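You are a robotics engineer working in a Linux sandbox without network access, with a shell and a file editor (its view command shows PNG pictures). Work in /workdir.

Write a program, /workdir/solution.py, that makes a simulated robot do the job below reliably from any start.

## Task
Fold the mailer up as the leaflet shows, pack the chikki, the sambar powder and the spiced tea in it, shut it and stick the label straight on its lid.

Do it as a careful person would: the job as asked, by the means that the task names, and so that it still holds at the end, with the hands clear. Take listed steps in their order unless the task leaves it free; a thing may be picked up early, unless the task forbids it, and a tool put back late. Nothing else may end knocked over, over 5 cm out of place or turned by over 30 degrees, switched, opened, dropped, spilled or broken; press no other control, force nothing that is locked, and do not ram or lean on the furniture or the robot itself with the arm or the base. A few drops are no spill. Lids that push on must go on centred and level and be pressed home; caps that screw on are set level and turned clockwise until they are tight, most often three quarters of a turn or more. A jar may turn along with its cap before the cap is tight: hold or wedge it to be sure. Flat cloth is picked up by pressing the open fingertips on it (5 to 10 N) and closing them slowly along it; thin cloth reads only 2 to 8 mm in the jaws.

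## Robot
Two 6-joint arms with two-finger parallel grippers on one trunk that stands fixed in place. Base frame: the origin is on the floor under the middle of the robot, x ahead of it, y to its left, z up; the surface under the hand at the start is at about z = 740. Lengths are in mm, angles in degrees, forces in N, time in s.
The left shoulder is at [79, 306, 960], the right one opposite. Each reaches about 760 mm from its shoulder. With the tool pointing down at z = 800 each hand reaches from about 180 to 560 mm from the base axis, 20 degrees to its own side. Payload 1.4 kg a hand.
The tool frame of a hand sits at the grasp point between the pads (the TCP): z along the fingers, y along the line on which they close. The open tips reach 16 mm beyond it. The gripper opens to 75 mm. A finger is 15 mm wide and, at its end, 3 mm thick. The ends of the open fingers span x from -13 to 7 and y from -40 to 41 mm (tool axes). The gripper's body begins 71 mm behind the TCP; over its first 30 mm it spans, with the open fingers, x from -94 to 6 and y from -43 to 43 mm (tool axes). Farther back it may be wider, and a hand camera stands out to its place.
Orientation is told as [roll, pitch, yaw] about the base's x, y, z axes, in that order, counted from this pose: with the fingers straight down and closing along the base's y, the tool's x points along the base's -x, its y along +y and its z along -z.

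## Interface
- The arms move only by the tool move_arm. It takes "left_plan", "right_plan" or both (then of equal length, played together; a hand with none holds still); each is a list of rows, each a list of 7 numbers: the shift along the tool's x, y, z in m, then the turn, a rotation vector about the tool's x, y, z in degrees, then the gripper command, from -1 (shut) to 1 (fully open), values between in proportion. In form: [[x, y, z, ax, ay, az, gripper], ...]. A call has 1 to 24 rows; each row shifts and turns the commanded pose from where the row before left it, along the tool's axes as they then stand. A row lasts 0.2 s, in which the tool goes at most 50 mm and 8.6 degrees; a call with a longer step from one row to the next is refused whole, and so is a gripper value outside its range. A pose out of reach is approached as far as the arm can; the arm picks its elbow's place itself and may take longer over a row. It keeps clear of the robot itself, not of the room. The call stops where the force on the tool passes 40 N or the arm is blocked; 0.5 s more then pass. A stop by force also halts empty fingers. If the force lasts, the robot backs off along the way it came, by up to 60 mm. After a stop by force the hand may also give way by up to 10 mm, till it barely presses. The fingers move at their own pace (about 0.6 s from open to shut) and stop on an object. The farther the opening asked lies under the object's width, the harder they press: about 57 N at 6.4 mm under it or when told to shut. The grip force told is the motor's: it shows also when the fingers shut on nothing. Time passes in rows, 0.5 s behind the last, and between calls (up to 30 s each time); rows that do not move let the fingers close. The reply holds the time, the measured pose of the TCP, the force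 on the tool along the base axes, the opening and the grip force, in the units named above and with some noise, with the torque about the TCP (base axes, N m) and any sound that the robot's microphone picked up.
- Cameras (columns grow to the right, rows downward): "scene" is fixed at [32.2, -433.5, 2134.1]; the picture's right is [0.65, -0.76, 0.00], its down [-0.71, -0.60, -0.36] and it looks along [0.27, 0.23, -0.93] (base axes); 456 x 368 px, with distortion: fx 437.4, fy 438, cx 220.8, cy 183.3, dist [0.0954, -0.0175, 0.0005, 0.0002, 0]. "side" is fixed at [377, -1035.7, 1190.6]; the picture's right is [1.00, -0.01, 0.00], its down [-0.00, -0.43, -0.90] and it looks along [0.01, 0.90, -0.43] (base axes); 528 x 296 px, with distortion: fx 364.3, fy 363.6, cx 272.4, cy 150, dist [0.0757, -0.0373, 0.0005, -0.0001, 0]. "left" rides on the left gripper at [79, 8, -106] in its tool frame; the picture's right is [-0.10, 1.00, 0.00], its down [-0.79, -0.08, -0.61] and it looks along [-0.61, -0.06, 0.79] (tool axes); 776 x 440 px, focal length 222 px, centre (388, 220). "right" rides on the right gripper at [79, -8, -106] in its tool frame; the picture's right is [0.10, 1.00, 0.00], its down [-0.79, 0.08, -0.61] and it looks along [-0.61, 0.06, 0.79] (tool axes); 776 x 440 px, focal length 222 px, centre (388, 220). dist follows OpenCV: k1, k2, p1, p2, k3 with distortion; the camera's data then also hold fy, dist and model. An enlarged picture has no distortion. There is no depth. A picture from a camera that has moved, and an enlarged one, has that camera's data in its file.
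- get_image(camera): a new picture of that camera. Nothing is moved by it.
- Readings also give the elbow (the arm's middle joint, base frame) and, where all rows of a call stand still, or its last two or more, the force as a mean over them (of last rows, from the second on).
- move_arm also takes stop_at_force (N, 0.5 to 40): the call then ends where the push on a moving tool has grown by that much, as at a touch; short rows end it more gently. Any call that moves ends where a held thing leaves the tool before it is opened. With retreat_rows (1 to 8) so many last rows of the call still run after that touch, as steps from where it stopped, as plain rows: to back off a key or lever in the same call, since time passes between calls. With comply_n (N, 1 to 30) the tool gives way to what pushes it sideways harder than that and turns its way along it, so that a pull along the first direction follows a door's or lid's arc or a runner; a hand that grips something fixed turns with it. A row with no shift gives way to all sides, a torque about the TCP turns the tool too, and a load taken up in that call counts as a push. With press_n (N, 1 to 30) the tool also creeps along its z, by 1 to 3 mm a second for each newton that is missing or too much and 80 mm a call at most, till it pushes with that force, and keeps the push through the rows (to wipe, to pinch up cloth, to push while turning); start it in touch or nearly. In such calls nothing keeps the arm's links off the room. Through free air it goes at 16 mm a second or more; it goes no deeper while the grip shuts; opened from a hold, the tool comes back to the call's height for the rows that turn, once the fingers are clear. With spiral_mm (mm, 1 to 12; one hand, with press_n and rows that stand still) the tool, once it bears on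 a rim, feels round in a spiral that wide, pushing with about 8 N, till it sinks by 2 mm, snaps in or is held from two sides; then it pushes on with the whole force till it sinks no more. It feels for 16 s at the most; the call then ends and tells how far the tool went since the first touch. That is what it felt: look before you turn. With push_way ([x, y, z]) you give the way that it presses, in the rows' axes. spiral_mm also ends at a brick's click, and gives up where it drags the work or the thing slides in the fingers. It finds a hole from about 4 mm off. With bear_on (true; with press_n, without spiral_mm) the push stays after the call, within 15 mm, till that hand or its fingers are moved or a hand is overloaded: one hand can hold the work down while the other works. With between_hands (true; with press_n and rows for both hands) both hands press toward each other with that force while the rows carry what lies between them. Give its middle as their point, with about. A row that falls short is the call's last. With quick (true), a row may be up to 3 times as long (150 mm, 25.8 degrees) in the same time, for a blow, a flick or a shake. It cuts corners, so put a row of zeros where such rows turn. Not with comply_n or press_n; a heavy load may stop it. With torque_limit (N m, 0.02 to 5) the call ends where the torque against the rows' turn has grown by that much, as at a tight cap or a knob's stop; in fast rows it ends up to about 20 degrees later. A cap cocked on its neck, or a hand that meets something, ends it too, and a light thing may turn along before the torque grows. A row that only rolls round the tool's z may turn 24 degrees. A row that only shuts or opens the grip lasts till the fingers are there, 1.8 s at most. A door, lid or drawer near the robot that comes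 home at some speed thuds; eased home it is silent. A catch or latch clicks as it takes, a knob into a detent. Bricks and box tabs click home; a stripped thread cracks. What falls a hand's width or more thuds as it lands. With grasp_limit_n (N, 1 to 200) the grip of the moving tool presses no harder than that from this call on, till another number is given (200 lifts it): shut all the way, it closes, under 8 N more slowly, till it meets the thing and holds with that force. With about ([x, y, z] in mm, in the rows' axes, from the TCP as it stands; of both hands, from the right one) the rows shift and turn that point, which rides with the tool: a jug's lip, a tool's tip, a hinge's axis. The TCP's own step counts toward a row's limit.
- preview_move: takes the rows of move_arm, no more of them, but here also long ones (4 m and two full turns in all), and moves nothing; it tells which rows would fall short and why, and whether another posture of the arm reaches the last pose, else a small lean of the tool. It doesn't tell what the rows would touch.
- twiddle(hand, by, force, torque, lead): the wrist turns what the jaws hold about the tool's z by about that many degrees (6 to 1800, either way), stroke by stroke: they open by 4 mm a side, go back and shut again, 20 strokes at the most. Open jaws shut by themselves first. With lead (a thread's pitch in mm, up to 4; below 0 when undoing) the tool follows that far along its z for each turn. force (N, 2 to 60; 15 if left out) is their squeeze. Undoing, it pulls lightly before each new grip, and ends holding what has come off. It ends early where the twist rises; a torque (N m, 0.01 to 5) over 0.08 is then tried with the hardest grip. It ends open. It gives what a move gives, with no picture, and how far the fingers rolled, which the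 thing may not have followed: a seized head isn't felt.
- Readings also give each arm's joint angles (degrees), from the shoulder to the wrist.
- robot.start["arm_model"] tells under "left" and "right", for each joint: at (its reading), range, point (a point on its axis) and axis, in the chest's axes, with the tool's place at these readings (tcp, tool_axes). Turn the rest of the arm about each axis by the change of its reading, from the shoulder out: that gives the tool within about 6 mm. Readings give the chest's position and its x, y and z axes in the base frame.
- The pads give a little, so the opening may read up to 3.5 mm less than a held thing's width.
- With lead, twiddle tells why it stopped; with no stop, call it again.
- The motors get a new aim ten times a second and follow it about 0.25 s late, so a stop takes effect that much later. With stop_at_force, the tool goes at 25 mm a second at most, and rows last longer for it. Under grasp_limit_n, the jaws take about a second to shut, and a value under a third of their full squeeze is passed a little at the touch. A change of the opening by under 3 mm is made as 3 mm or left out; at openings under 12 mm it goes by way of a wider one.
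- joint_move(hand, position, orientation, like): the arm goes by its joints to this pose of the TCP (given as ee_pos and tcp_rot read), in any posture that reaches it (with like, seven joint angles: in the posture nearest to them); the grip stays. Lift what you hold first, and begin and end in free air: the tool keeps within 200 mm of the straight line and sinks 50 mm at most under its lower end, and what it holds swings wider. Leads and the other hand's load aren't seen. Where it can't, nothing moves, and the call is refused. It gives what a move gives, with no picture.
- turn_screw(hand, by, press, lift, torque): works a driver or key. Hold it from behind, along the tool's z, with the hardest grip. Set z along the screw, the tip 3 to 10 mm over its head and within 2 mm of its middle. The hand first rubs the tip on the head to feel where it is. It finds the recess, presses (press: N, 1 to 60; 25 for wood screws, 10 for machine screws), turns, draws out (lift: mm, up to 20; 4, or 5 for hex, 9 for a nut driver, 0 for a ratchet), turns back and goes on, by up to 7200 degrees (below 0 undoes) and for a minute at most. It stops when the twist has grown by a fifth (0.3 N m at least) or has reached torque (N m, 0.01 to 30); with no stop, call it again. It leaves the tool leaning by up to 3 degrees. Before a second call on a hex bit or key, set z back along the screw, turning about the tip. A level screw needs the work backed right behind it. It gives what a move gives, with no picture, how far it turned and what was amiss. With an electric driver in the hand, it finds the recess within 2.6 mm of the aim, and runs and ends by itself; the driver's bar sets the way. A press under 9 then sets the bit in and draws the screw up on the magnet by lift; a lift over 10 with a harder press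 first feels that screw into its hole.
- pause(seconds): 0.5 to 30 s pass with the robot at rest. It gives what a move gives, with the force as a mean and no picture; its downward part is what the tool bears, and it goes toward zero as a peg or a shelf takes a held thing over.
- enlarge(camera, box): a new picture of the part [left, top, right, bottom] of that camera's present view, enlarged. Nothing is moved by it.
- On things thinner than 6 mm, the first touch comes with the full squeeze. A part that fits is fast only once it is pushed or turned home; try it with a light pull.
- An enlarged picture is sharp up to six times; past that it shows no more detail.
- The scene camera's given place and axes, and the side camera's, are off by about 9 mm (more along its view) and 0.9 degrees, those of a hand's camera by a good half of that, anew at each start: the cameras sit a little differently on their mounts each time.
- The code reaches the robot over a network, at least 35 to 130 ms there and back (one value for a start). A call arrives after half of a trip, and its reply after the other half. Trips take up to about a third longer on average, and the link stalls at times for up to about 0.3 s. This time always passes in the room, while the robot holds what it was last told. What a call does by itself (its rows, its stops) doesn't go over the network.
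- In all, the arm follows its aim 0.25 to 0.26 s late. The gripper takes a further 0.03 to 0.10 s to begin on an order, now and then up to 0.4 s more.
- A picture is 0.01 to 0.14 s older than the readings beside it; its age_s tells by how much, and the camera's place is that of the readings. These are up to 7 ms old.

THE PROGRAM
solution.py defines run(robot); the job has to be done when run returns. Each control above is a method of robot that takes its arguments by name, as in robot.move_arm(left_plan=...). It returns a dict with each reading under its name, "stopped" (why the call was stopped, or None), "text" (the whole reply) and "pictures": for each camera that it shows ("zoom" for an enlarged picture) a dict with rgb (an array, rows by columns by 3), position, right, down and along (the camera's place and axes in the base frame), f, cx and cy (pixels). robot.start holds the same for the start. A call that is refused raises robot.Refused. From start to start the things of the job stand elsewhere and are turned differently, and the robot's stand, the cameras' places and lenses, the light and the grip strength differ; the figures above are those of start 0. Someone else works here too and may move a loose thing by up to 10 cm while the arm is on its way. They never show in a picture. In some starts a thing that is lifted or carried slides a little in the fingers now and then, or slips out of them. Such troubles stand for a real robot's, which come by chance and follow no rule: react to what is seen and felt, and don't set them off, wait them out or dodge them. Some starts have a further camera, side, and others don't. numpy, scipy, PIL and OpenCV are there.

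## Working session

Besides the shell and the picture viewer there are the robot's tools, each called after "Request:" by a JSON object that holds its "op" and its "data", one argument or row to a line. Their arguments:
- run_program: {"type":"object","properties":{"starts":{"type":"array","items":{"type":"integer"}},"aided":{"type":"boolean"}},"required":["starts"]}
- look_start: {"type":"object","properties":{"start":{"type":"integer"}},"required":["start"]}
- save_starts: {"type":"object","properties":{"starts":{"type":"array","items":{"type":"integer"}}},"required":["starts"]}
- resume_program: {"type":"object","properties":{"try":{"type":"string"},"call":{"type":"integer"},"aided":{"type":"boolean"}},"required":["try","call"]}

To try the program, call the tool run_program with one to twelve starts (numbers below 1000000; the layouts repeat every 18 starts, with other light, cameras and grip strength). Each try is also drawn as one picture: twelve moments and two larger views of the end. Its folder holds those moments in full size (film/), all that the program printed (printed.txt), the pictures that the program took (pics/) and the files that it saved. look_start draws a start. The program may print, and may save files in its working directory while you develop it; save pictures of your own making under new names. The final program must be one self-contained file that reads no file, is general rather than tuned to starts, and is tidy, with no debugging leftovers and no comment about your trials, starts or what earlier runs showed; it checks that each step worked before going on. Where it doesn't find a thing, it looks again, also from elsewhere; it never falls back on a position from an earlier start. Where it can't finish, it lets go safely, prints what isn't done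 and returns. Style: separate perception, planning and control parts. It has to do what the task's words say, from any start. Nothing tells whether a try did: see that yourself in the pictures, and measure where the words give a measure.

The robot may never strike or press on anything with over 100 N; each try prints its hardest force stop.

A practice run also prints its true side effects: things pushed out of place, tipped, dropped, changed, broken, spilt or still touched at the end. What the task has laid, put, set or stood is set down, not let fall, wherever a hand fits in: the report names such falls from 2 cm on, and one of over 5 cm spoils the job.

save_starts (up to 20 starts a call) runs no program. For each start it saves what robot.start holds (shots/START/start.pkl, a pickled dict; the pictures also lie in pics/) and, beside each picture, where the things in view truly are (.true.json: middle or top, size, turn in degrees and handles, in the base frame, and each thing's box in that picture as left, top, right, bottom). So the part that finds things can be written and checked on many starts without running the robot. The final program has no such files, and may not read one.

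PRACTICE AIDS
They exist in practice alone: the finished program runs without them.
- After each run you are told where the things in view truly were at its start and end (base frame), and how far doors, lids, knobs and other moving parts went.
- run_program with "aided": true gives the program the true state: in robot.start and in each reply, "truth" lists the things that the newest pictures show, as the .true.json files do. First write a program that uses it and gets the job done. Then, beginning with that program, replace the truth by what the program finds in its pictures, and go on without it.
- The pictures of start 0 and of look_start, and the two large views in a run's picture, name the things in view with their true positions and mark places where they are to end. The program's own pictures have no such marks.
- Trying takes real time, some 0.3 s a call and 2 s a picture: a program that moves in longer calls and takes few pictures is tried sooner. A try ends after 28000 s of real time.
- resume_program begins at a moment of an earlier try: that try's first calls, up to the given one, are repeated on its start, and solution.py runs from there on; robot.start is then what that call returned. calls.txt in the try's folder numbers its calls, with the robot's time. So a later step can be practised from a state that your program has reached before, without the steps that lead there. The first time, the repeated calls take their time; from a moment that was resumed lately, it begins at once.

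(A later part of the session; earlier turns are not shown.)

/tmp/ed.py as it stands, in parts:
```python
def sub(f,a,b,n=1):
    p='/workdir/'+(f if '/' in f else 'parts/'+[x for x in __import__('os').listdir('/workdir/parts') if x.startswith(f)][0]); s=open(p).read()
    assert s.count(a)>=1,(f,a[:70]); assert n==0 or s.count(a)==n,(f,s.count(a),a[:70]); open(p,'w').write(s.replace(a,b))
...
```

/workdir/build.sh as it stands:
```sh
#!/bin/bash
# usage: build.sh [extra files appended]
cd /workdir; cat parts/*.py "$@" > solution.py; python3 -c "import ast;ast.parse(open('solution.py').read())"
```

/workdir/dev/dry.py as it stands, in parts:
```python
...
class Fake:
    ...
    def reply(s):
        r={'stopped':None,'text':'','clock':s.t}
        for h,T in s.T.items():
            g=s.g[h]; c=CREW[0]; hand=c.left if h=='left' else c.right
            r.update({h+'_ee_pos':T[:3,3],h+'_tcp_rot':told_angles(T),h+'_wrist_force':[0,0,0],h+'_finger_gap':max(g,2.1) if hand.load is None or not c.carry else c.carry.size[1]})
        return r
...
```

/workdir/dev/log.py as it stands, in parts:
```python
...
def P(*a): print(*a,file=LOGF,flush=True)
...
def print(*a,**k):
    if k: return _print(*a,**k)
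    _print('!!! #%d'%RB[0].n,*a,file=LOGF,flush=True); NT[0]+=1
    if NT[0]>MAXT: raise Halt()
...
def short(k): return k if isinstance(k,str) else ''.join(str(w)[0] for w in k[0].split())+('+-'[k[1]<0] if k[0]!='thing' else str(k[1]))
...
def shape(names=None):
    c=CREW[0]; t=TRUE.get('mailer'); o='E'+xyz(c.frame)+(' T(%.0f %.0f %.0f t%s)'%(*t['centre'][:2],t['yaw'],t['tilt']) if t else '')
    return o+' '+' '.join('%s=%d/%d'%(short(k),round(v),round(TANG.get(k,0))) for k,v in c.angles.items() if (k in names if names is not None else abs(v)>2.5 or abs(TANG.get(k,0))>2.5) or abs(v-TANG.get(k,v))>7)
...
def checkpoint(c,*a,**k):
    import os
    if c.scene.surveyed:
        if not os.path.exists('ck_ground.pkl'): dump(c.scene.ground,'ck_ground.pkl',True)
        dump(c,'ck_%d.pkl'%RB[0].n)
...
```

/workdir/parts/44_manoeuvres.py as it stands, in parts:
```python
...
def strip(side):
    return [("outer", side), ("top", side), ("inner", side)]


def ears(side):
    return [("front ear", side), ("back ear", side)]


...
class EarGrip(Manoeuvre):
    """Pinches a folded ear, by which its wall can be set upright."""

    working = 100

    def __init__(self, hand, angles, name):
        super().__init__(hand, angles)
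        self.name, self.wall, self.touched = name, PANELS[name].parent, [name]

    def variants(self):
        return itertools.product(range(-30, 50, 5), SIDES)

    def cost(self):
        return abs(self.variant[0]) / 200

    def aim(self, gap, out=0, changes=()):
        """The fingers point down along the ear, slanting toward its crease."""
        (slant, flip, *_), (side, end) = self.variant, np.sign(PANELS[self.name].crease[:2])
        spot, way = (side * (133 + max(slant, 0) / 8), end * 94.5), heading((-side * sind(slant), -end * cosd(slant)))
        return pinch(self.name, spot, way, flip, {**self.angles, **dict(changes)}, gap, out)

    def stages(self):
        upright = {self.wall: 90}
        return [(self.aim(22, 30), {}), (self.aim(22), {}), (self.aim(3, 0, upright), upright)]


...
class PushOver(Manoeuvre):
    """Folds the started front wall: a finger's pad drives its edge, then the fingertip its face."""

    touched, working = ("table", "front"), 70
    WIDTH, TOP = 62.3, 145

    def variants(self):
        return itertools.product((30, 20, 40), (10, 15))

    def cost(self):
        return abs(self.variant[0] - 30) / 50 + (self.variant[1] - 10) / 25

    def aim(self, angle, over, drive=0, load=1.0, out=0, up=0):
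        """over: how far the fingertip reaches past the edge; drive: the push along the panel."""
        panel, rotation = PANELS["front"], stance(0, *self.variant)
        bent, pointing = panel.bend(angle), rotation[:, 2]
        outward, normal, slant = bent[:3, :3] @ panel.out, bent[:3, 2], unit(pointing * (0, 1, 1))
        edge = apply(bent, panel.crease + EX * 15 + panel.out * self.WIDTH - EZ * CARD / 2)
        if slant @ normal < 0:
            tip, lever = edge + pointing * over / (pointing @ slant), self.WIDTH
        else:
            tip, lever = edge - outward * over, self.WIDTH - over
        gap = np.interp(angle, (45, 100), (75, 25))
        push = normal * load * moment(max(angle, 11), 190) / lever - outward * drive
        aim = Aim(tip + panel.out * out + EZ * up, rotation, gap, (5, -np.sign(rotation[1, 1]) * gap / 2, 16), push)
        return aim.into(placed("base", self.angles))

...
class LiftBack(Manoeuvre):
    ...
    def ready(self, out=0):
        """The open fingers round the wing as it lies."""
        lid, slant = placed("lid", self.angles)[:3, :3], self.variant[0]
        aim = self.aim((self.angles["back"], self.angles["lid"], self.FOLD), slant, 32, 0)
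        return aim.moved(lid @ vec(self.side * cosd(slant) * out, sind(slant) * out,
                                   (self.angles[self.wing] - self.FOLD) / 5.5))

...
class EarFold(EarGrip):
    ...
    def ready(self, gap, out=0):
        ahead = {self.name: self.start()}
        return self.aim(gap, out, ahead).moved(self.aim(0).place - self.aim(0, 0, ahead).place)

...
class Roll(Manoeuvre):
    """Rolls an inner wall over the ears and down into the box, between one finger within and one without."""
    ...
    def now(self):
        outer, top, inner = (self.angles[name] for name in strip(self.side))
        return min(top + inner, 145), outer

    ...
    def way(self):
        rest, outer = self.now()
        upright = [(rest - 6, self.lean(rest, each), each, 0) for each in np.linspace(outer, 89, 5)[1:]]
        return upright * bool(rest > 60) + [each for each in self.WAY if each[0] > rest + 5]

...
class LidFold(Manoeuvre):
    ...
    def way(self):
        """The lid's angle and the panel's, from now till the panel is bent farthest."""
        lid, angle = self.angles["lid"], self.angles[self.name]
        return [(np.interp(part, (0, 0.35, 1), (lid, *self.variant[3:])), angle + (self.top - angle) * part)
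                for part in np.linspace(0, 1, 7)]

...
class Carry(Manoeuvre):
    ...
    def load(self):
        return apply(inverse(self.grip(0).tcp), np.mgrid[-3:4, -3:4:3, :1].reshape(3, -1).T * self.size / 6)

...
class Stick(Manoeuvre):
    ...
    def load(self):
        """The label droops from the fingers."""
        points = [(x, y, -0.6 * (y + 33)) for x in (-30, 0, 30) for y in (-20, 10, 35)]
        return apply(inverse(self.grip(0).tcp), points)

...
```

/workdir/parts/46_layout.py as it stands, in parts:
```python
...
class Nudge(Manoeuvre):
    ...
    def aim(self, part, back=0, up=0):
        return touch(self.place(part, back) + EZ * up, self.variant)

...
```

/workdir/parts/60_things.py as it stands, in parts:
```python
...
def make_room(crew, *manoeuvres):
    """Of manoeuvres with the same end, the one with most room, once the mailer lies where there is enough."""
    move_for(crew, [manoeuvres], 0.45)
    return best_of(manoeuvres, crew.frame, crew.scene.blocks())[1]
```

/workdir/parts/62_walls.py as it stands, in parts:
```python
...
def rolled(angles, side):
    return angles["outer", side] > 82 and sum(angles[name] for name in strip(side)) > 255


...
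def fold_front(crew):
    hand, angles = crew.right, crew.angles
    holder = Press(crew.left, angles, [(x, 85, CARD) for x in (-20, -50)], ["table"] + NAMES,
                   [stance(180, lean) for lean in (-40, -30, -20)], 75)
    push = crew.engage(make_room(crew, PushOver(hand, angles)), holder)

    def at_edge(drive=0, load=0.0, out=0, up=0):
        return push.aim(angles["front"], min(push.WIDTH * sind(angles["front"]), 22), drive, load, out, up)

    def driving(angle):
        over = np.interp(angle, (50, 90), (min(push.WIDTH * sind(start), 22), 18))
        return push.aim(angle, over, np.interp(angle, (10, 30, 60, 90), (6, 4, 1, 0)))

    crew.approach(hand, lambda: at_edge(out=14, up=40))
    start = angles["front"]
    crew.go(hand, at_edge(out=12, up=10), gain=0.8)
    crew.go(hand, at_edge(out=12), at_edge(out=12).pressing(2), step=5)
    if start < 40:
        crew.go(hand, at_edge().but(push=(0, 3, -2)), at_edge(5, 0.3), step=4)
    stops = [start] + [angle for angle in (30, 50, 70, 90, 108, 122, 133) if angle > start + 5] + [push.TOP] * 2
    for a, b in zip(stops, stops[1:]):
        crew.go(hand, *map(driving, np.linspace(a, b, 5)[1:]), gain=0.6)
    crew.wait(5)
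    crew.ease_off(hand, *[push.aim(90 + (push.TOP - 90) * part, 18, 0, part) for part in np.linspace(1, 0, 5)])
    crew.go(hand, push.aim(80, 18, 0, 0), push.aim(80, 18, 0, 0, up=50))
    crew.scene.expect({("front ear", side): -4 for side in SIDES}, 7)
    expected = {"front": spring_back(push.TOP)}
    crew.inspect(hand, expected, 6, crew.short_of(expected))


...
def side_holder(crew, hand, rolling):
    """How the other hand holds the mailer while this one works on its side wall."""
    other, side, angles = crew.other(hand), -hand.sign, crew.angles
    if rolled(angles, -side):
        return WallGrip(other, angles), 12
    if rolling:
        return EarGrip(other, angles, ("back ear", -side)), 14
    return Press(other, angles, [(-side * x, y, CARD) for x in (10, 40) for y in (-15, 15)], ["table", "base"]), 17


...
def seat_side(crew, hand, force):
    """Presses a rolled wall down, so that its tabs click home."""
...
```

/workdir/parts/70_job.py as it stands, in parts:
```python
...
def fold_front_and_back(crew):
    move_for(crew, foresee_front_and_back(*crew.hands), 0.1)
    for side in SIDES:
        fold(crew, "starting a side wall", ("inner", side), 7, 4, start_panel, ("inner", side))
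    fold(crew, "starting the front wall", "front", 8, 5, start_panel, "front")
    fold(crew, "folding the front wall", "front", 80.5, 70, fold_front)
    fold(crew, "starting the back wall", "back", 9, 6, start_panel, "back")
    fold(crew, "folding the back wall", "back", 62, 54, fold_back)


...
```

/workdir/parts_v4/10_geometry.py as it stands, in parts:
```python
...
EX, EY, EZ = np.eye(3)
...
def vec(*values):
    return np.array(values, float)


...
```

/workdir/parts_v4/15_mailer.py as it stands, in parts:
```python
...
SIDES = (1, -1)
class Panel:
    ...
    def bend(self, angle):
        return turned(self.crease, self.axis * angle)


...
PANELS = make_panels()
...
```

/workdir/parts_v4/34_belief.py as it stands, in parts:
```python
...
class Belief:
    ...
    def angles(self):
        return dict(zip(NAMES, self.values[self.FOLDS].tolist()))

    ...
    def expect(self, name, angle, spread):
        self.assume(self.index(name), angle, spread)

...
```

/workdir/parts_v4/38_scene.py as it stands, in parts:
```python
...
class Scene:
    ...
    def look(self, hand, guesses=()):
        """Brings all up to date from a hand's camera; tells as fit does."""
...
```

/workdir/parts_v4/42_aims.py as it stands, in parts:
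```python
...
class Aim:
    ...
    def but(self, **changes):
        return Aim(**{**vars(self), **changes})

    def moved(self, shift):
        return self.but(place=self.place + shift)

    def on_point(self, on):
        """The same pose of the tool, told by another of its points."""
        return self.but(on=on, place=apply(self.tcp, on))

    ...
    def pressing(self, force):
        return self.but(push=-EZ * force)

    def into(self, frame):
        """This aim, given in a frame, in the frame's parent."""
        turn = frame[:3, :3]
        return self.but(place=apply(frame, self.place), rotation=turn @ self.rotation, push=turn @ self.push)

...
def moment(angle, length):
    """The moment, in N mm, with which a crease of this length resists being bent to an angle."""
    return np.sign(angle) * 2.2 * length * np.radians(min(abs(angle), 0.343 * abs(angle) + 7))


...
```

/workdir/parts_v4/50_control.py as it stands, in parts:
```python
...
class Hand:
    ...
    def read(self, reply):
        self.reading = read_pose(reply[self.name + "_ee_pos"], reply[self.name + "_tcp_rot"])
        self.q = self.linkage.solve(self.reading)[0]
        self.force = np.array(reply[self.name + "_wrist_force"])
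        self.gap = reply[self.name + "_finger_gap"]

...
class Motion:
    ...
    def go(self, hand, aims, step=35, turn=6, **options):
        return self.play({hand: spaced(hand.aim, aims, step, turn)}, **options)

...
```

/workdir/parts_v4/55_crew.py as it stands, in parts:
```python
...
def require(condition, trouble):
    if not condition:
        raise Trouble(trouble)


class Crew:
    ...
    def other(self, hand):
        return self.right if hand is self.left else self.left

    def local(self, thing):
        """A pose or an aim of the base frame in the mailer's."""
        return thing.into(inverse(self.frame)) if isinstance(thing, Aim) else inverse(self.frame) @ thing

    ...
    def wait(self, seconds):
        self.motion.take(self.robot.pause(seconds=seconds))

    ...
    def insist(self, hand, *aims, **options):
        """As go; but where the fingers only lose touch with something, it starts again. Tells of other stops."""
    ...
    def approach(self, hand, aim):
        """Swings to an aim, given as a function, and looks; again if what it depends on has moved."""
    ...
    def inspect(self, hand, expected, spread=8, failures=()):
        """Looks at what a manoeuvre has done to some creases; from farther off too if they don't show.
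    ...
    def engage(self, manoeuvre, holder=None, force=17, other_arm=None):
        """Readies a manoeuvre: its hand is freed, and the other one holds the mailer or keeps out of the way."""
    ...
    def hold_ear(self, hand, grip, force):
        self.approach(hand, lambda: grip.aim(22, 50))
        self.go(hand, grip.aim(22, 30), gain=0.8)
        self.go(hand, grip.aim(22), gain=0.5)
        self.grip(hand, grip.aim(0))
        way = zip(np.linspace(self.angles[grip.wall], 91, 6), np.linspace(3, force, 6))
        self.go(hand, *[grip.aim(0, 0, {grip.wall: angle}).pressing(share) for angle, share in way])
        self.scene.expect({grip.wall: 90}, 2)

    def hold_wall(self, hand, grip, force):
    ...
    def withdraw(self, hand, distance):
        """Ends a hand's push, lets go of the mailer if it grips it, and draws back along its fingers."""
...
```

```bash
cd /workdir && for d in runs/08[367]_start*; do awk -v d=${d:5} '/^==/{on=($5=="roll_side"); } on&&/->/&&!done{match($0,/ back=[0-9\/]*/); printf "%s%s; ", d, substr($0,RSTART,RLENGTH); done=1}' $d/log.txt; done; echo; grep '^==' runs/087_start13/log.txt | tail -8; ls runs/087_start13/ck*; cat parts/34_belief.py | sed -n 1,161p
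```

```text
083_start2 back=90/89; 083_start4 back=92/91; 086_start0 back=91/90; 086_start15 back=91/91; 086_start7 back=91/90; 086_start8 back=92/91; 086_start9 back=88/88; 087_start0 back=92/91; 087_start10 back=92/91; 087_start12 back=91/91; 087_start13 back=91/90; 087_start14 back=92/91; 087_start2 back=91/91; 087_start4 back=92/91; 087_start5 back=92/91; 087_start6 back=92/92; 087_start7 back=92/91; 087_start9 back=92/91; 
== #210 t400 cpu39 fold_ear R fe+
== #224 t432 cpu43 fold_ear R be+
== #235 t454 cpu44 fold_ear L fe-
== #250 t490 cpu48 fold_ear L be-
== #261 t512 cpu49 raise_side R
== #279 t546 cpu52 roll_side R
== #304 t582 cpu55 roll_side R
== #319 t604 cpu57 roll_side R
runs/087_start13/ck_112.pkl
runs/087_start13/ck_125.pkl
runs/087_start13/ck_165.pkl
runs/087_start13/ck_188.pkl
runs/087_start13/ck_201.pkl
runs/087_start13/ck_210.pkl
runs/087_start13/ck_22.pkl
runs/087_start13/ck_224.pkl
runs/087_start13/ck_235.pkl
runs/087_start13/ck_250.pkl
runs/087_start13/ck_261.pkl
runs/087_start13/ck_279.pkl
runs/087_start13/ck_304.pkl
runs/087_start13/ck_319.pkl
runs/087_start13/ck_34.pkl
runs/087_start13/ck_45.pkl
runs/087_start13/ck_56.pkl
runs/087_start13/ck_66.pkl
runs/087_start13/ck_76.pkl
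runs/087_start13/ck_98.pkl
runs/087_start13/ck_ground.pkl

# ============================================================================
# Perception: what is known of the mailer and of the robot's own errors
# ============================================================================

class Belief:
    """A Kalman filter over the mailer's place, its crease angles and the errors of each camera's pose."""

    PLACE, FOLDS = slice(0, 4), slice(4, 4 + len(NAMES))
    GIVE = np.array([0.2 if name == "base" or name[0] == "top" else 1 for name in NAMES])  # how readily each moves

    def __init__(self, eyes):
        """eyes: for each camera an object with the values of its errors and their SPREAD."""
        spreads = [np.r_[100, 100, 6, 50, np.full(len(NAMES), 0.3)]] + [eye.SPREAD for eye in eyes]
        ends = np.cumsum([len(spread) for spread in spreads])
        self.values, self.covariance = np.zeros(ends[-1]), np.diag(np.concatenate(spreads) ** 2)
        self.values[2] = 740
        self.part = {eye: np.arange(start, end) for eye, start, end in zip(eyes, ends, ends[1:])}
        for eye, part in self.part.items():
            eye.values = self.values[part[0]:part[-1] + 1]

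    @property
    def frame(self):
        return pose(self.values[:3], rot(EZ * self.values[3]))

    @property
    def angles(self):
        return dict(zip(NAMES, self.values[self.FOLDS].tolist()))

    def index(self, name):
        return self.FOLDS.start + NAMES.index(name)

    def spread(self, name):
        return np.sqrt(self.covariance[self.index(name), self.index(name)])

    def assume(self, index, value, spread):
        self.values[index] = value
        self.covariance[index], self.covariance[:, index] = 0, 0
        self.covariance[index, index] = np.square(spread)

    def expect(self, name, angle, spread):
        self.assume(self.index(name), angle, spread)

    def loosen(self, shift=0.0, turn=0.0, folds=0.0):
        """Allows for what may have moved unseen."""
        added = np.r_[shift, shift, 0, turn, folds * self.GIVE] ** 2
        self.covariance[np.diag_indices(len(added))] += added

    def new_posture(self, errors, q):
        local, kept = self.part[errors][errors.LOCAL], 0.97 * errors.likeness(q)
        self.values[local] *= kept
        self.covariance[local] *= kept
        self.covariance[:, local] *= kept
        self.covariance[local, local] += (1 - kept ** 2) * errors.SPREAD[errors.LOCAL] ** 2
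        errors.posture = q

    def slopes(self, measure, indices):
        """How a function of the belief changes with each of these values."""
        start = measure()
        result = np.zeros((len(start), len(self.values)))
        for index in indices:
            self.values[index] += 0.01
            result[:, index] = (measure() - start) / 0.01
            self.values[index] -= 0.01
        return result

    def observe(self, measure, seen, noise, indices):
        """Takes in that a function of the belief was seen to have this value."""
        prior, information = self.values.copy(), np.diag(np.broadcast_to(noise, len(seen)) ** -2.0)
        for _ in range(3):
            slopes = self.slopes(measure, indices)
            across = self.covariance @ slopes.T
            surprise = seen - measure() + slopes @ (self.values - prior)
            self.values[:] = prior + across @ np.linalg.solve(slopes @ across + np.linalg.inv(information), surprise)
        self.settle(slopes, information)

    def settle(self, slopes, information):
        """Narrows the covariance by what a measurement told."""
        across = self.covariance @ slopes.T
        self.covariance -= across @ np.linalg.solve(np.eye(len(slopes)) + information @ slopes @ across,
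                                                    information @ across.T)
        self.covariance = (self.covariance + self.covariance.T) / 2


class Fit:
    """Bends the belief till its sketch of the mailer lies on the edges in one picture."""

    NOISE = 2.0  # pixels; well above the scatter, since neighbouring points err alike

    def __init__(self, belief, view, eye, camera):
        """camera: a function that gives the camera's pose in the base frame as now believed."""
        self.belief, self.view, self.camera = belief, view, camera
        self.prior = belief.values.copy()
        start = inverse(camera()) @ belief.frame
        rigid = belief.slopes(lambda: difference(start, inverse(camera()) @ belief.frame),
                              np.r_[0:4, belief.part[eye]])
        self.slopes = np.vstack([rigid, np.eye(len(self.prior))[belief.FOLDS]])
        self.across = belief.covariance @ self.slopes.T
        self.information = np.zeros((len(self.slopes),) * 2)

    def sketch(self):
        return Sketch(self.view, inverse(self.belief.frame) @ self.camera(), self.belief.angles)

    def learn_card(self):
        frames = all_placed(self.belief.angles)[BLANK.panel_at(BLANK.inside)]
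        points = np.einsum("nij,nj->ni", frames[:, :3, :3], BLANK.inside) + frames[:, :3, 3]
        seen = apply(inverse(self.camera()) @ self.belief.frame, points)
        self.view.learn_card(self.view.at(self.view.project(seen[self.view.shows(seen)])))

    def refine(self, width=1.0, rounds=8):
        """Draws each edge point to the edges near it, the likelier the harder, while the search narrows."""
        values, spread = self.belief.values, self.slopes @ self.across
        search, same = spread * width ** 2, np.eye(len(spread))
        for _ in range(rounds):
            sketch = self.sketch()
            if len(sketch.pixels) < 10:
                return
            slopes, start = sketch.slopes, self.slopes @ (values - self.prior)
            variance = np.minimum(dot(slopes @ search, slopes), 25 ** 2) + 0.6
            offsets, strengths = sketch.edges(min(2.5 * np.sqrt(variance.max()) + 2, 60))
            change = start
            for _ in range(3):
                misses = offsets - (slopes @ (change - start))[:, None]
                chances = strengths * np.exp(-0.5 * misses ** 2 / variance[:, None])
                total = chances.sum(1) + 1e-9
                targets = dot(chances, offsets) / total + slopes @ start
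                weights = total / (total + 0.15) * np.minimum(total, 1) ** 0.3 / (self.NOISE ** 2 + 2 * variance)
                self.information = slopes.T @ (slopes * weights[:, None])
                pull = np.linalg.solve(same + self.information @ spread, slopes.T @ (weights * targets))
                change = spread @ pull
            values[:] = self.prior + self.across @ pull
            search = 0.35 * search + 0.65 * width * np.linalg.solve(same + spread @ self.information, spread)

    def locate(self, yaws, reach):
        """Moves the believed mailer to where its outline best covers the card-coloured part of the table."""
        belief, cell = self.belief, 6
        frame, camera = belief.frame, self.camera()
        count = int(reach / cell) + 60
        ground = np.mgrid[-count:count + 1, -count:count + 1].transpose(1, 2, 0) * cell + frame[:2, 3]
        seen = apply(inverse(camera), np.dstack([ground, np.full(ground.shape[:2], frame[2, 3])]))
        evidence = (self.view.cardness(self.view.at(self.view.project(seen))) - 0.5) * self.view.shows(seen)
        frames, found = all_placed(belief.angles), []
        for yaw in yaws:
            shadow = np.zeros((121, 121), np.uint8)
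            for place, panel in zip(frames, PANELS.values()):
                corners = apply(pose(frame[:3, 3], rot(EZ * yaw)) @ place, np.insert(panel.outline, 2, CARD, 1))
                rays = corners - camera[:3, 3]
                cast_on = camera[:3, 3] + rays * (frame[2, 3] - camera[2, 3]) / np.minimum(rays[:, 2:], -20)
                cv2.fillPoly(shadow, [np.int32((cast_on - frame[:3, 3])[:, 1::-1] / cell + 60.5)], 1)
            pattern = 2 * np.float32(shadow) - cv2.dilate(shadow, np.ones((11, 11)))
            _, score, _, where = cv2.minMaxLoc(cv2.matchTemplate(np.float32(evidence), pattern, cv2.TM_CCORR))
            found.append((score, *ground[where[1] + 60, where[0] + 60], yaw))
        return max(found)[1:]

    def scatter(self, chance):
        """Starts from a belief drawn at random, to get out of a wrong fit."""
        root = np.linalg.cholesky(self.slopes @ self.across + 1e-6 * np.eye(len(self.slopes)))
        self.belief.values[:] += 0.6 * self.across @ np.linalg.solve(root.T, chance.normal(size=len(root)))

    def accept(self):
        self.belief.settle(self.slopes, self.information)
```

```bash
cd /workdir && cat parts/38_scene.py
```

```text
# ============================================================================
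# Perception: the whole scene, kept up to date by looks
# ============================================================================

class Shot:
    """A picture of a hand's camera, with the arm's posture at the time."""

    def __init__(self, picture, hand):
        self.view, self.hand = View(picture), hand
        self.q = hand.linkage.solve(camera_pose(picture) @ inverse(hand.errors.mount))[0]

    def camera(self):
        return self.hand.errors.true_tcp(self.q) @ self.hand.errors.true_mount()

    def colours(self):
        return Colours(self.view, self.camera())


class Scene:
    """The mailer's pose and crease angles, the other things, and the arms' own errors."""

    def __init__(self, robot, hands):
        self.robot, self.hands = robot, hands
        self.belief = Belief([hand.errors for hand in hands])
        self.frame, self.angles, self.palettes = np.eye(4), {}, {}
        self.ground = self.feeder = self.leaflet = self.label = None
        self.surveyed, self.label_margin = False, 10
        self.cartons, self.packed = {}, {}  # blocks on the table; blocks in the box, in its frame
        self.place_mailer(pose((400, 40, 740), rot(EZ * -90)), 300, 90)

    def fixed(self):
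        """The blocks that stay where they are: the feeder with its label's free end, then the leaflet."""
        if self.feeder is None:
            return []
        size = FEEDER + (4, 34, 4) + self.label_margin * vec(0.6, 1, 0.8)
        return [Block(self.feeder @ pose((0, -15 - self.label_margin / 2, 0)), size)] + [self.leaflet] * bool(self.leaflet)

    def blocks(self, but=None):
        return self.fixed() + [block for name, block in self.cartons.items() if name != but]

    def publish(self):
        self.frame[:] = self.belief.frame
        self.angles.update(self.belief.angles)
        for hand in self.hands:
            hand.rebase()

    def place_mailer(self, frame, shift, turn):
        self.belief.assume([0, 1, 3], [*frame[:2, 3], heading(frame[:, 0])], [shift, shift, turn])
        self.publish()

    def expect(self, angles, spread, shift=2.0):
        """Takes in what a manoeuvre should have done, and that it may have shifted the mailer."""
        for name, angle in angles.items():
            self.belief.expect(name, angle, spread)
        self.belief.loosen(shift, shift / 2.5)
        self.publish()

    def expect_lid(self, back, slope, others):
        """Takes in what a hand that holds the lid tells: roughly the back wall's angle, better the lid's own slope."""
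        belief, indices = self.belief, [self.belief.index(name) for name in ("back", "lid")]
        belief.assume(indices, [back, slope - back], [8, 10])
        belief.observe(lambda: vec(belief.values[indices].sum()), vec(slope), 3.0, indices)
        self.expect(others, 4, 1.5)

    def snap(self, hand):
        shot = Shot(self.robot.get_image(camera=hand.name)["pictures"][hand.name], hand)
        view, hand.q = shot.view, shot.q
        self.belief.new_posture(hand.errors, shot.q)
        into_view = inverse(shot.camera())
        for each in self.hands:
            view.hide(apply(into_view, each.balls()), RADII)
        if hand in self.palettes:
            view.table, view.card = self.palettes[hand]
        else:
            seen = apply(into_view, np.mgrid[300:600:8, -450:450:8, 740:741].reshape(3, -1).T)
            view.learn_table(view.at(view.project(seen[view.shows(seen)])))
        return shot

    # ---- the mailer

    def trial(self, shot, start, prepare, rounds=8, scatter=None):
        """A fit from a changed belief: its evidence, its quality, its number of edge points, and its state."""
        belief = self.belief
        belief.values[:], belief.covariance = start[0], start[1].copy()
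        prepare()
        fit = Fit(belief, shot.view, shot.hand.errors, shot.camera)
        fit.learn_card()
        if scatter is not None:
            fit.scatter(scatter)
        fit.refine(1 if scatter is None else 0.6, rounds)
        matches = fit.sketch().matches()
        fit.accept()
        return ((matches - 0.4).sum(), matches.sum() / (len(matches) + 5), len(matches),
                (belief.values.copy(), belief.covariance))

    def fit(self, shot, guesses=()):
        """Fits the mailer to a shot; tells whether it was found, or None if too little of it should show.

        guesses: other crease angles that a manoeuvre may have left, if it failed.
        """
        belief, chance = self.belief, np.random.default_rng(0)
        start = belief.values.copy(), belief.covariance.copy()

        def suppose(guess):
            for name, angle in guess.items():
                belief.expect(name, angle, 8)

        def loosen():
            local = belief.part[shot.hand.errors][Errors.LOCAL]
            belief.loosen(5, 1.5, 6)
            belief.covariance[local, local] += vec(0.5, 0.5, 0.5, 2, 2, 2) ** 2

        def seek():
            place = Fit(belief, shot.view, shot.hand.errors, shot.camera).locate(belief.values[3] + np.r_[-36:37:4], 130)
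            belief.assume([0, 1, 3], place, [12, 12, 4])

        _, quality, count, state = best = self.trial(shot, start, lambda: None)
        if guesses:
            other = max((self.trial(shot, start, lambda: suppose(guess)) for guess in guesses), key=first)
            _, quality, count, state = other if other[0] > best[0] + 4 and other[1] > best[1] + 0.01 else best
        for index, prepare in enumerate([loosen, seek] + [loosen] * 6):
            if quality > (0.55 if index else 0.68) or count < 30:
                break
            _, better, points, found = self.trial(shot, start, prepare, 14, chance if index > 1 else None)
            if better - 0.12 > quality and points > count / 2:
                quality, state = better - 0.12, found
        belief.values[:], belief.covariance = state if quality > 0.38 else start
        self.publish()
        self.quality, self.points = quality, count
        return None if count < 60 and quality <= 0.38 else quality > 0.38

    def seek_mailer(self, shots, yaws, reach):
        """Finds the mailer anew in shots from above; tells whether it did."""
        belief = self.belief
        start = belief.values.copy(), belief.covariance.copy()
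        for lead in shots:
            belief.values[:], belief.covariance = start[0], start[1].copy()
            place = Fit(belief, lead.view, lead.hand.errors, lead.camera).locate(yaws, reach)
            belief.assume([0, 1, 3], place, [25, 25, 5])
            if all(self.fit(shot) for shot in sorted(shots, key=lambda shot: shot is not lead)):
                for shot in shots:
                    self.palettes.setdefault(shot.hand, (shot.view.table, shot.view.card))
                return True
        belief.values[:], belief.covariance = start
        self.publish()
        return False

    def look(self, hand, guesses=()):
        """Brings all up to date from a hand's camera; tells as fit does."""
        self.shot = shot = self.snap(hand)
        self.belief.loosen(0.3, 0.1, 1.2)
        found = self.fit(shot, guesses)
        if self.ground is not None:
            self.watch_things(shot.colours())
        return found

    def learn_fingertips(self, hand, shots):
        """Sets a camera's place on its hand right by where the open fingertips show."""
        view, tips = shots[0].view, [(5.7, side * 39.5, 16) for side in SIDES]

        def pixels():
            return view.project(apply(inverse(hand.errors.true_mount()), tips)).ravel()

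        seen = find_fingertips([shot.view for shot in shots], pixels().reshape(2, 2)).ravel()
        off = (seen - pixels()).reshape(2, 2)
        if np.abs(off[0] - off[1]).max() < 9:
            self.belief.observe(pixels, seen, 0.7, self.belief.part[hand.errors][Errors.MOUNT])
            self.publish()

    # ---- the other things

    def find_things(self, shots, names):
        """Maps the table, and finds the feeder, the leaflet and these cartons; tells what it didn't find."""
        sights, missing = [shot.colours() for shot in shots], []
        self.ground = Ground(sights, self.frame[2, 3])
        self.feeder, share = self.ground.feeder(sights)
        self.leaflet = self.ground.leaflet(sights, (self.feeder @ LABEL_ON_FEEDER)[:3, 3])
        for name in names:
            if not self.find_carton(sights, name):
                missing.append(name)
        return missing if share > 0.2 else missing + ["label"]

    def find_carton(self, sights, name, near=None, tumbled=False):
        block, share = self.ground.carton(sights, name, near, tumbled)
        if share > 0.22:
            self.cartons[name] = block
        return share > 0.22

    def watch_things(self, sight):
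        """Seeks each thing anew where bare table shows in its place."""
        def gone(block):
            spots = apply(block.frame, (CORNERS * (0.5, 0.5, 0) + EZ * 0.7) * block.size)
            return sight.at(spots, sight.like["table"]).mean() > 0.4

        for name, block in list(self.cartons.items()):
            if gone(block):
                self.find_carton([sight], name, block.frame[:3, 3])
        if gone(Block(self.feeder, FEEDER)):
            frame, share = self.ground.feeder([sight], self.feeder[:3, 3])
            self.feeder = frame if share > 0.35 else self.feeder

    def sharpen_carton(self, name):
        """Fits a carton to the last shot, which is from near by; tells whether it shows there."""
        sight, block = self.shot.colours(), self.cartons[name]
        frame, _, share = fit_outlines([Outline(sight, sight.evidence(name), block.size)], block.frame, 8, 12)
        if share > 0.3:
            self.cartons[name] = Block(frame, block.size)
        return share > 0.3

    def find_label(self, frame, shift=6, turn=5):
        """The pose of the label, lying flat near this one, in the last shot; and how well it shows."""
        sight = self.shot.colours()
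        found, _, share = fit_outlines([Outline(sight, sight.whiteness(frame), LABEL)], frame, shift, turn)
        return found, share
```

```bash
cd /workdir && cp -r parts parts_v5 && cat dev/ed.py && python3 - <<'E'
exec(open('dev/ed.py').read())
sub('44','''    """Pinches a folded ear, by which its wall can be set upright."""

    working = 100
''','''    """Pinches a folded ear, by which its wall can be set upright."""

    working = 100
    UPRIGHT = 87.5  # a side wall's top lands on a wall that leans in, and on the ear of one that leans far out
''')
sub('55','''        way = zip(np.linspace(self.angles[grip.wall], 91, 6), np.linspace(3, force, 6))
        self.go(hand, *[grip.aim(0, 0, {grip.wall: angle}).pressing(share) for angle, share in way])
        self.scene.expect({grip.wall: 90}, 2)
''','''        way = zip(np.linspace(self.angles[grip.wall], grip.UPRIGHT, 6), np.linspace(3, force, 6))
        self.go(hand, *[grip.aim(0, 0, {grip.wall: angle}).pressing(share) for angle, share in way])
        self.scene.expect({grip.wall: grip.UPRIGHT}, 4)

    def keep_upright(self, hand):
        """If a hand holds an ear, turns it till the other hand's camera shows that ear's wall upright."""
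        grip = hand.hold
        for _ in range(3 * isinstance(grip, EarGrip)):
            off = grip.UPRIGHT - self.angles[grip.wall]
            if abs(off) < 1.3:
                return
            self.go(hand, self.local(hand.aim).moved(-hand.trim).into(PANELS[grip.wall].bend(off)))
            self.scene.expect({grip.wall: grip.UPRIGHT}, 3, 1)
            self.look(self.other(hand))
''')
sub('62','''return EarGrip(other, angles, ("back ear", -side)), 14''','''return EarGrip(other, angles, ("back ear", -side)), 8''')
sub('44','''    WIDTH, TOP = 62.3, 145
''','''    WIDTH, TOP = 62.3, 149
''')
sub('44','''        push = normal * load * moment(max(angle, 11), 190) / lever - outward * drive
''','''        ears = 0.5 * max(angle - 136, 0)  # from there on they bear on the side walls
        push = normal * load * (moment(max(angle, 11), 190) / lever + ears) - outward * drive
''')
sub('62','''(30, 50, 70, 90, 108, 122, 133) if angle > start + 5] + [push.TOP] * 2''','''(30, 50, 70, 90, 108, 122, 133, 142) if angle > start + 5] + [push.TOP] * 3''')
sub('62','''("front ear", side): -4 for side in SIDES}, 7)''','''("front ear", side): -10 for side in SIDES}, 8)''')
sub('70','''"front", 80.5, 70, fold_front''','''"front", 82.5, 70, fold_front''')
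E
cat > dev/x_roll.py <<'E'

# ---- experiment
def fine(tag,c,h): P('        ',tag,' '.join('%s=%.1f'%(short(k),TANG.get(k,0)) for k in ('front','back',*strip(-h.sign),*ears(-h.sign))),'gap %.1f grip %.1f'%(h.gap,c.motion.reply[h.name+'_grip_force']),shape(()))
def roll_side(crew, hand):
    P('== #%d t%.0f cpu0 roll_side'%(RB[0].n,RB[0].clock),hand.name[0].upper()); checkpoint(crew)
    roll = crew.engage(make_room(crew, Roll(hand, crew.angles)), *side_holder(crew, hand, True))
    crew.approach(hand, lambda: roll.ready(25)); fine('ready',crew,hand)
    crew.keep_upright(crew.other(hand)); fine('upright',crew,hand)
    crew.go(hand, roll.ready(12), gain=0.8)
    for each in roll.way()[:-1]:
        stop = crew.insist(hand, roll.aim(*each), gain=0.5 if each[0] < 110 else vec(0, 0, 0.5*(each[0]<150)), step=10)
        require(not stop, stop); fine(each[0],crew,hand)
    shut=roll.aim(*roll.WAY[-1]).on_point((0, 0, 16)).but(gap=0)
    crew.insist(hand, *[shut.moved(EZ*2).pressing(2)] * 6, grasp_limit_n=30); fine('shut',crew,hand)
    crew.insist(hand, *[shut.moved(EZ*2).pressing(2)] * 4, grasp_limit_n=8); fine('light',crew,hand)
    for f in (8,14,20):
        crew.insist(hand, *[shut.pressing(f)] * 2); fine('down %d'%f,crew,hand)
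    require(5 < hand.gap < 14, "the wall isn't between the fingers")
    crew.wait(2)
    crew.withdraw(hand, 80); fine('off',crew,hand)
    sprung = dict(zip(strip(roll.side), (51, 38, 65)))
    crew.inspect(hand, dict.fromkeys(strip(roll.side), 90), 4, [sprung])
def exp(c):
    roll_side(c,c.right)
    if rolled(c.angles,1): seat_side(c,c.right,13); fine('seated',c,c.right)
RESUME=('087_start13',279,exp)
E
./build.sh dev/log.py dev/x_roll.py
```

```text
def sub(f,a,b,n=1):
    p='/workdir/'+(f if '/' in f else 'parts/'+[x for x in __import__('os').listdir('/workdir/parts') if x.startswith(f)][0]); s=open(p).read()
    assert s.count(a)>=1,(f,a[:70]); assert n==0 or s.count(a)==n,(f,s.count(a),a[:70]); open(p,'w').write(s.replace(a,b))
def between(f,a,b,new):
    p='/workdir/'+(f if '/' in f else 'parts/'+[x for x in __import__('os').listdir('/workdir/parts') if x.startswith(f)][0]); s=open(p).read()
    assert s.count(a)==1,(f,s.count(a),a); i=s.index(a); j=s.index(b,i+len(a)) if b else len(s); open(p,'w').write(s[:i]+new+s[j:])
```

Request:
{"op": "resume_program", "data": {
  "try": "087_start13",
  "call": 279,
  "aided": true
}}

```text
start 13: the program ran to its end; ended at 600 s after 34 calls; force stops 0; side effects: none; picture: runs/088_start13/film.png
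truly, at the start (base frame, mm): mailer middle [480.0, 123.0, 741.0], turned -80.0 degrees; chikki middle [467.0, -385.0, 749.0], turned -79.0 degrees; mailer inside top [484.0, 123.0, 743.0], turned -80.0 degrees; sambar powder middle [532.0, 389.0, 751.0], turned 172.0 degrees; spiced tea middle [414.0, -177.0, 751.0], turned 25.0 degrees; label middle [672.0, -214.0, 815.0], turned -94.0 degrees; mailer right front ear middle [413.0, -12.0, 741.0], turned to -0.0 degrees (shut 90.0, open 0.0); mailer left inner wall middle [446.0, 319.0, 741.0], turned to 0.0 degrees (shut 90.0, open 0.0); mailer right inner wall middle [514.0, -74.0, 741.0], turned to 0.0 degrees (shut 90.0, open 0.0); mailer right wall top middle [508.0, -40.0, 741.0], turned to 0.0 degrees (shut 90.0, open 0.0); mailer left wall top middle [452.0, 285.0, 741.0], turned to 0.0 degrees (shut 90.0, open 0.0); mailer right outer wall middle [502.0, -5.0, 741.0], turned to -0.0 degrees (shut 90.0, open 0.0); mailer front wall middle [391.0, 107.0, 741.0], turned to 0.0 degrees (shut 90.0, open 0.0); mailer left front ear middle [372.0, 227.0, 741.0], turned to -0.0 degrees (shut 90.0, open 0.0); mailer left outer wall middle [458.0, 251.0, 741.0], turned to -0.0 degrees (shut 90.0, open 0.0); mailer left back ear middle [547.0, 257.0, 741.0], turned to 0.0 degrees (shut 90.0, open 0.0)
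truly, at the end (base frame, mm): mailer middle [415.0, 28.0, 741.0], turned -85.0 degrees; chikki middle [467.0, -385.0, 749.0], turned -79.0 degrees; mailer inside top [419.0, 29.0, 743.0], turned -85.0 degrees; sambar powder middle [379.0, 489.0, 751.0], turned -151.0 degrees; spiced tea middle [374.0, -440.0, 751.0], turned -24.0 degrees; label middle [672.0, -214.0, 815.0], turned -94.0 degrees; mailer right wall top middle [423.0, -66.0, 805.0], turned to 82.9 degrees (shut 90.0, open 0.0); mailer left front ear middle [373.0, 123.0, 773.0], turned to 84.1 degrees (shut 90.0, open 0.0); mailer right inner wall middle [423.0, -63.0, 774.0], turned to 96.4 degrees (shut 90.0, open 0.0); mailer left back ear middle [441.0, 135.0, 773.0], turned to 70.4 degrees (shut 90.0, open 0.0); mailer right outer wall middle [423.0, -70.0, 773.0], turned to 89.6 degrees (shut 90.0, open 0.0); mailer right front ear middle [389.0, -69.0, 773.0], turned to 89.5 degrees (shut 90.0, open 0.0); mailer right lid wing middle [512.0, -74.0, 856.0], turned to 9.6 degrees (shut 90.0, open 0.0); mailer left lid wing middle [496.0, 146.0, 854.0], turned to 0.2 degrees (shut 90.0, open 0.0); mailer right back ear middle [457.0, -63.0, 773.0], turned to 89.5 degrees (shut 90.0, open 0.0); mailer left outer wall middle [404.0, 158.0, 742.0], turned to 0.6 degrees (shut 90.0, open 0.0)
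truly, parts that move: mailer right front ear turns from 90 (shut) to 0 (open) degrees: -0 at the start, -20.2 to 145.2 on the way, 89.5 at the end; mailer left inner wall turns from 90 (shut) to 0 (open) degrees: 0 at the start, 0 to 40.2 on the way, 15.1 at the end; mailer right inner wall turns from 90 (shut) to 0 (open) degrees: 0 at the start, 0 to 108.5 on the way, 96.4 at the end; mailer right wall top turns from 90 (shut) to 0 (open) degrees: 0 at the start, -2.3 to 92.5 on the way, 82.9 at the end; mailer left wall top turns from 90 (shut) to 0 (open) degrees: 0 at the start, -1.6 to 0.8 on the way, 0.7 at the end; mailer right outer wall turns from 90 (shut) to 0 (open) degrees: -0 at the start, -0.1 to 90.4 on the way, 89.6 at the end; mailer front wall turns from 90 (shut) to 0 (open) degrees: 0 at the start, 0 to 143.7 on the way, 84.7 at the end; mailer left front ear turns from 90 (shut) to 0 (open) degrees: -0 at the start, -20.2 to 144.5 on the way, 84.1 at the end
```

```bash
cd /workdir; cat > dev/l.sh <<'E'
#!/bin/bash
# l.sh run start : compact log
grep -v "TEXT stopped" runs/$1_start$2/log.txt | sed 's/the commanded pose is now.*//; s/(the readings are.*//; s/  */ /g; s/\[ /[/g; s/ \]/]/g' | cut -c1-${W:-170}
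E
chmod +x dev/l.sh; dev/l.sh 088 13
```

```text
== #279 t546 cpu0 roll_side R
 choose Roll R 1.25 20 
 #280 go L [-34.8 -14.1 40.4] e [-2.1 0.9 -0.1] trim [-0.7 0.3 0.4] F [1.1 2.5 -1.6] g0.0 front=85 fe-=84 i+=16 back=58 be-=70 fe+=85 o+=46 be+=70
 choose EarGrip L 0.99 (30,-1) 
 #283 look L True q0.75/318 d [-1.1 0.7 -1.6] E(415 17 -89) T(409 29 -87 t0) 
 #284 go L [-111.8 46.4 82.6] e [1. -0.3 -1.1] trim [-0.8 0.3 0.8] F [0.2 5.2 1.2] g21.9 i-=15 lid=-29
 #285 go L [-107.3 44.4 53.] e [-1.2 -1.1 -0.5] trim [-0.2 0.8 1.1] F [0. 2.2 1.5] g21.9 
 #286 go L [-107.3 44.4 53.] e [0. -0.2 -0.5] trim [-0.2 0.8 1.1] F [-0.8 -0.9 0.5] g1.9 
 #286 grip 1.9
 #287 go L [-107.3 21. 39.2] e [-1.8 0.3 -1.2] trim [-0.2 0.8 1.1] F [0.8 2.2 6.5] g1.9 back=87 w+=10
 #289 look R True q0.59/302 d [0.6 -9.9 -0.7] E(417 18 -87) T(413 27 -86 t1) 
 ready front=84.6 back=87.3 o+=39.4 t+=-0.2 i+=15.8 fe+=84.8 be+=70.4 gap 60.2 grip 0.1 E(417 18 -87) T(413 27 -86 t1) 
 upright front=84.6 back=87.3 o+=39.4 t+=-0.2 i+=15.8 fe+=84.8 be+=70.4 gap 60.2 grip 0.1 E(417 18 -87) T(413 27 -86 t1) 
 #290 go R [186.7 -8. 79.] e [2.1 0.7 -0.3] trim [-1.7 -0.6 0.2] F [-1.4 -4.7 1.6] g60.2 o+=39
 #291 go R [105.5 -8. 111.2] e [-2.2 -2.2 -0.1] trim [-0.6 0.5 0.3] F [1.4 0.6 -2.9] g60.2 i+=20 t+=2 fe+=88 o+=80 be+=88
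 40 front=84.6 back=87.3 o+=80.1 t+=2.4 i+=20.2 fe+=87.9 be+=88.4 gap 60.2 grip 0.0 E(417 18 -87) T(413 27 -86 t1) be+=71/88 o+=42/80 i+=13/20
 #292 go R [75.7 -8. 103.6] e [-0.4 -1.4 -0.6] trim [-0.4 1.2 0.6] F [1.5 2.3 1.] g60.2 i+=31 t+=9 fe+=90 o+=90 be+=90
 55 front=84.6 back=87.3 o+=90.4 t+=9.0 i+=30.9 fe+=90.0 be+=90.0 gap 60.2 grip 0.1 E(417 18 -87) T(413 27 -86 t1) be+=71/90 o+=42/90 t+=1/9 i+=13/31
 #293 go R [55.1 -8. 87.3] e [4.6 -1.7 -2.8] trim [-2.7 2. 2.] F [3. -2.3 2.6] g60.2 i+=43 t+=33
 73 front=84.6 back=87.3 o+=90.4 t+=32.6 i+=42.7 fe+=90.1 be+=90.0 gap 60.2 grip 0.1 E(417 18 -87) T(413 28 -86 t0) be+=71/90 o+=42/90 t+=1/33 i+=13/43
 #294 go R [50.8 -8. 70.9] e [-2.4 -0.8 1.4] trim [-1.5 2.4 1.3] F [1.6 -1.6 1.4] g60.2 i+=41 t+=51
 93 front=84.6 back=87.3 o+=90.4 t+=50.6 i+=41.1 fe+=90.0 be+=90.0 gap 60.2 grip 0.0 E(417 18 -87) T(412 28 -86 t0) be+=71/90 o+=42/90 t+=1/51 i+=13/41
 #295 go R [52.3 -8. 54.2] e [1.9 -1.1 -3.2] trim [-1.5 2.4 2.9] F [2.2 -2.8 2.] g49.4 i+=45 t+=72
 113 front=84.6 back=87.3 o+=90.3 t+=72.0 i+=44.7 fe+=89.9 be+=89.9 gap 49.4 grip 0.0 E(417 18 -87) T(412 28 -86 t0) be+=71/90 o+=42/90 t+=1/72 i+=13/45
 #296 go R [58.1 -8. 39.1] e [1. -2.2 -2.5] trim [-1.5 2.4 4.1] F [0.5 -0.6 1.4] g42.4 t+=89
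 132 front=84.2 back=87.3 o+=90.0 t+=89.3 i+=44.3 fe+=89.6 be+=89.6 gap 42.4 grip 0.1 E(417 18 -87) T(412 28 -86 t0) be+=71/90 o+=42/90 t+=1/89 i+=13/44
 #297 go R [68.4 -8. 27.3] e [-0. -2.8 0.] trim [-1.5 2.4 4.1] F [0.3 -1.2 2.7] g32.7 i+=58 t+=92
 151 front=84.7 back=87.3 o+=90.0 t+=92.5 i+=57.7 fe+=89.6 be+=89.6 gap 32.7 grip 0.3 E(417 18 -87) T(412 29 -86 t0) be+=71/90 o+=42/90 t+=1/92 i+=13/58
 #298 go R [78. -8. 21.5] e [0.2 -3.4 3.6] trim [-1.5 2.4 4.1] F [0.9 0.3 9.4] g22.1 i+=73 t+=90
 165 front=84.7 back=87.3 o+=90.4 t+=89.5 i+=72.8 fe+=90.0 be+=90.0 gap 22.1 grip 18.4 E(417 18 -87) T(412 29 -87 t0) be+=71/90 o+=42/90 t+=1/90 i+=13/73
 #299 go R [94.8 -8. 20.6] e [0.2 -2.8 5.9] trim [-1.5 2.4 4.1] F [-0.8 -1.3 5.3] g8.9 i+=108 t+=72
 shut front=84.7 back=87.3 o+=89.9 t+=71.6 i+=108.5 fe+=89.6 be+=89.6 gap 8.9 grip 28.5 E(417 18 -87) T(412 29 -87 t0) be+=71/90 o+=42/90 t+=1/72 i+=13/108
 #300 go R [94.8 -8. 20.6] e [0. -2.9 6.1] trim [-1.5 2.4 4.1] F [-0.1 -0.4 3.2] g9.2 
 light front=84.7 back=87.3 o+=89.9 t+=71.7 i+=108.4 fe+=89.6 be+=89.6 gap 9.2 grip 11.5 E(417 18 -87) T(412 29 -87 t0) be+=71/90 o+=42/90 t+=1/72 i+=13/108
 #301 go R [94.8 -8. 18.6] e [-0. -4. 6.9] trim [-1.5 2.4 4.1] F [2.2 -0.8 11.2] g9.2 
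 down 8 front=84.7 back=87.3 o+=89.9 t+=72.2 i+=107.9 fe+=89.6 be+=89.6 gap 9.2 grip 12.0 E(417 18 -87) T(412 29 -87 t0) be+=71/90 o+=42/90 t+=1/72 i+=13/108
#302 TEXT heard: click, click
 #302 go R [94.8 -8. 18.6] e [0.4 -4.2 4.6] trim [-1.5 2.4 4.1] F [-0. -0.2 15.5] g9.2 i+=100 t+=80
 down 14 front=84.7 back=87.3 o+=89.7 t+=80.3 i+=100.0 fe+=89.5 be+=89.5 gap 9.2 grip 10.3 E(417 18 -87) T(412 29 -87 t0) be+=71/90 o+=42/90 t+=1/80 i+=13/100
 #303 go R [94.8 -8. 18.6] e [1.3 -7. -8.5] trim [-1.5 2.4 4.1] F [0.7 0.6 14.] g9.5 i+=97 t+=84
 down 20 front=84.7 back=87.3 o+=89.6 t+=83.5 i+=96.9 fe+=89.5 be+=89.5 gap 9.5 grip 8.9 E(417 18 -87) T(412 29 -87 t0) be+=71/90 o+=42/90 t+=1/84 i+=13/97
 #305 go R [94.8 -35.4 98.8] e [-1.4 3.2 4.8] trim [-1.5 2.4 4.1] F [-1.2 2.4 -1.7] g31.3 
 off front=84.7 back=87.3 o+=89.6 t+=82.8 i+=96.5 fe+=89.5 be+=89.5 gap 31.3 grip 0.0 E(417 18 -87) T(412 29 -86 t0) be+=71/90 o+=42/90 t+=1/83 i+=13/96
 #306 look R True q0.70/229 d [0.3 1. -0.1] E(417 18 -88) T(412 29 -86 t0) be+=71/90 o+=89/90 t+=90/83 i+=90/96
== #306 t587 cpu4 seat_side R 
 choose Press R 1.30 ([94.8 -10. 66.],t0>-180,c-160) 
 #307 go L [-115.5 -3.2 97.7] e [-0.2 2.2 1.9] trim [-0.2 0.8 1.1] F [1. 2.5 0.1] g24.0 
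 #309 look R True q0.64/139 d [-1. -4. 0.6] E(418 17 -87) T(415 28 -85 t0) be+=71/90 t+=90/83
 #310 go R [94.8 -10. 74.] e [0.3 -3. -2.4] trim [-0.3 2.4 1.9] F [2.5 -5.1 1.8] g0.0 
 #311 go R [94.8 -10. 66.] e [2.1 2. 0.1] trim [-0.3 2.4 1.9] F [0.1 -2.4 12.3] g0.0 
 #312 go R [94.8 -10. 111.] e [-0.9 2.3 2.6] trim [-0.3 2.4 1.9] F [3.2 -4.9 -1.2] g0.0 
 #313 look R True q0.65/137 d [0.7 -0.1 0.1] E(418 18 -87) T(415 28 -85 t0) be+=71/90 t+=90/83
 -> E(418 18 -87) T(415 28 -85 t0) front=86/85 back=88/87 lid=-29/-29 fe+=87/90 be+=71/90 w+=9/10 o+=90/90 t+=90/83 i+=90/96 fe-=85/84 be-=72/70 i-=18/15
 seated front=84.7 back=87.3 o+=89.6 t+=82.9 i+=96.4 fe+=89.5 be+=89.5 gap 0.0 grip 38.8 E(418 18 -87) T(415 28 -85 t0) be+=71/90 t+=90/83
END #313 t599 cpu5 E(418 18 -87) T(415 28 -85 t0) front=86/85 back=88/87 lid=-29/-29 fe+=87/90 be+=71/90 w+=9/10 o+=90/90 t+=90/83 i+=90/96 fe-=85/84 be-=72/70 i-=18/15 l
```

```bash
cd /workdir && python3 - <<'E'
import json,glob
for r in ('060','070','080'):
    fs=sorted(glob.glob(f'runs/{r}_start10/pics/*.true.json'))+sorted(glob.glob(f'runs/{r}_start10/**/*.true.json',recursive=True))
    d={}
    for f in fs:
        for t in json.load(open(f)) if isinstance(json.load(open(f)),list) else json.load(open(f)).get('things',[]):
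            if 'now' in t: d[t['name'][7:]]=round(t['now'])
    print(r,len(fs),d)
E
ls runs/080_start10 | head -20; tail -5 runs/080_start10/printed.txt | cut -c1-600; grep -h "click" runs/0[4-7]*_start10/*.txt | cut -c1-120 | sort | uniq -c | head
```

```text
060 0 {}
070 0 {}
080 0 {}
calls.txt
data.pkl
film
film.png
log.txt
pics
printed.txt
solution.py
state_534.pkl
      2    SOUND heard: click, click
      1 #250 None r aim [ 93.9 -12.   39.9] is [ 93.9 -12.   39.9] F [-2.1  3.4 -0.2] o1 g10.5/0 stopped in row 2 (right hand): 
```

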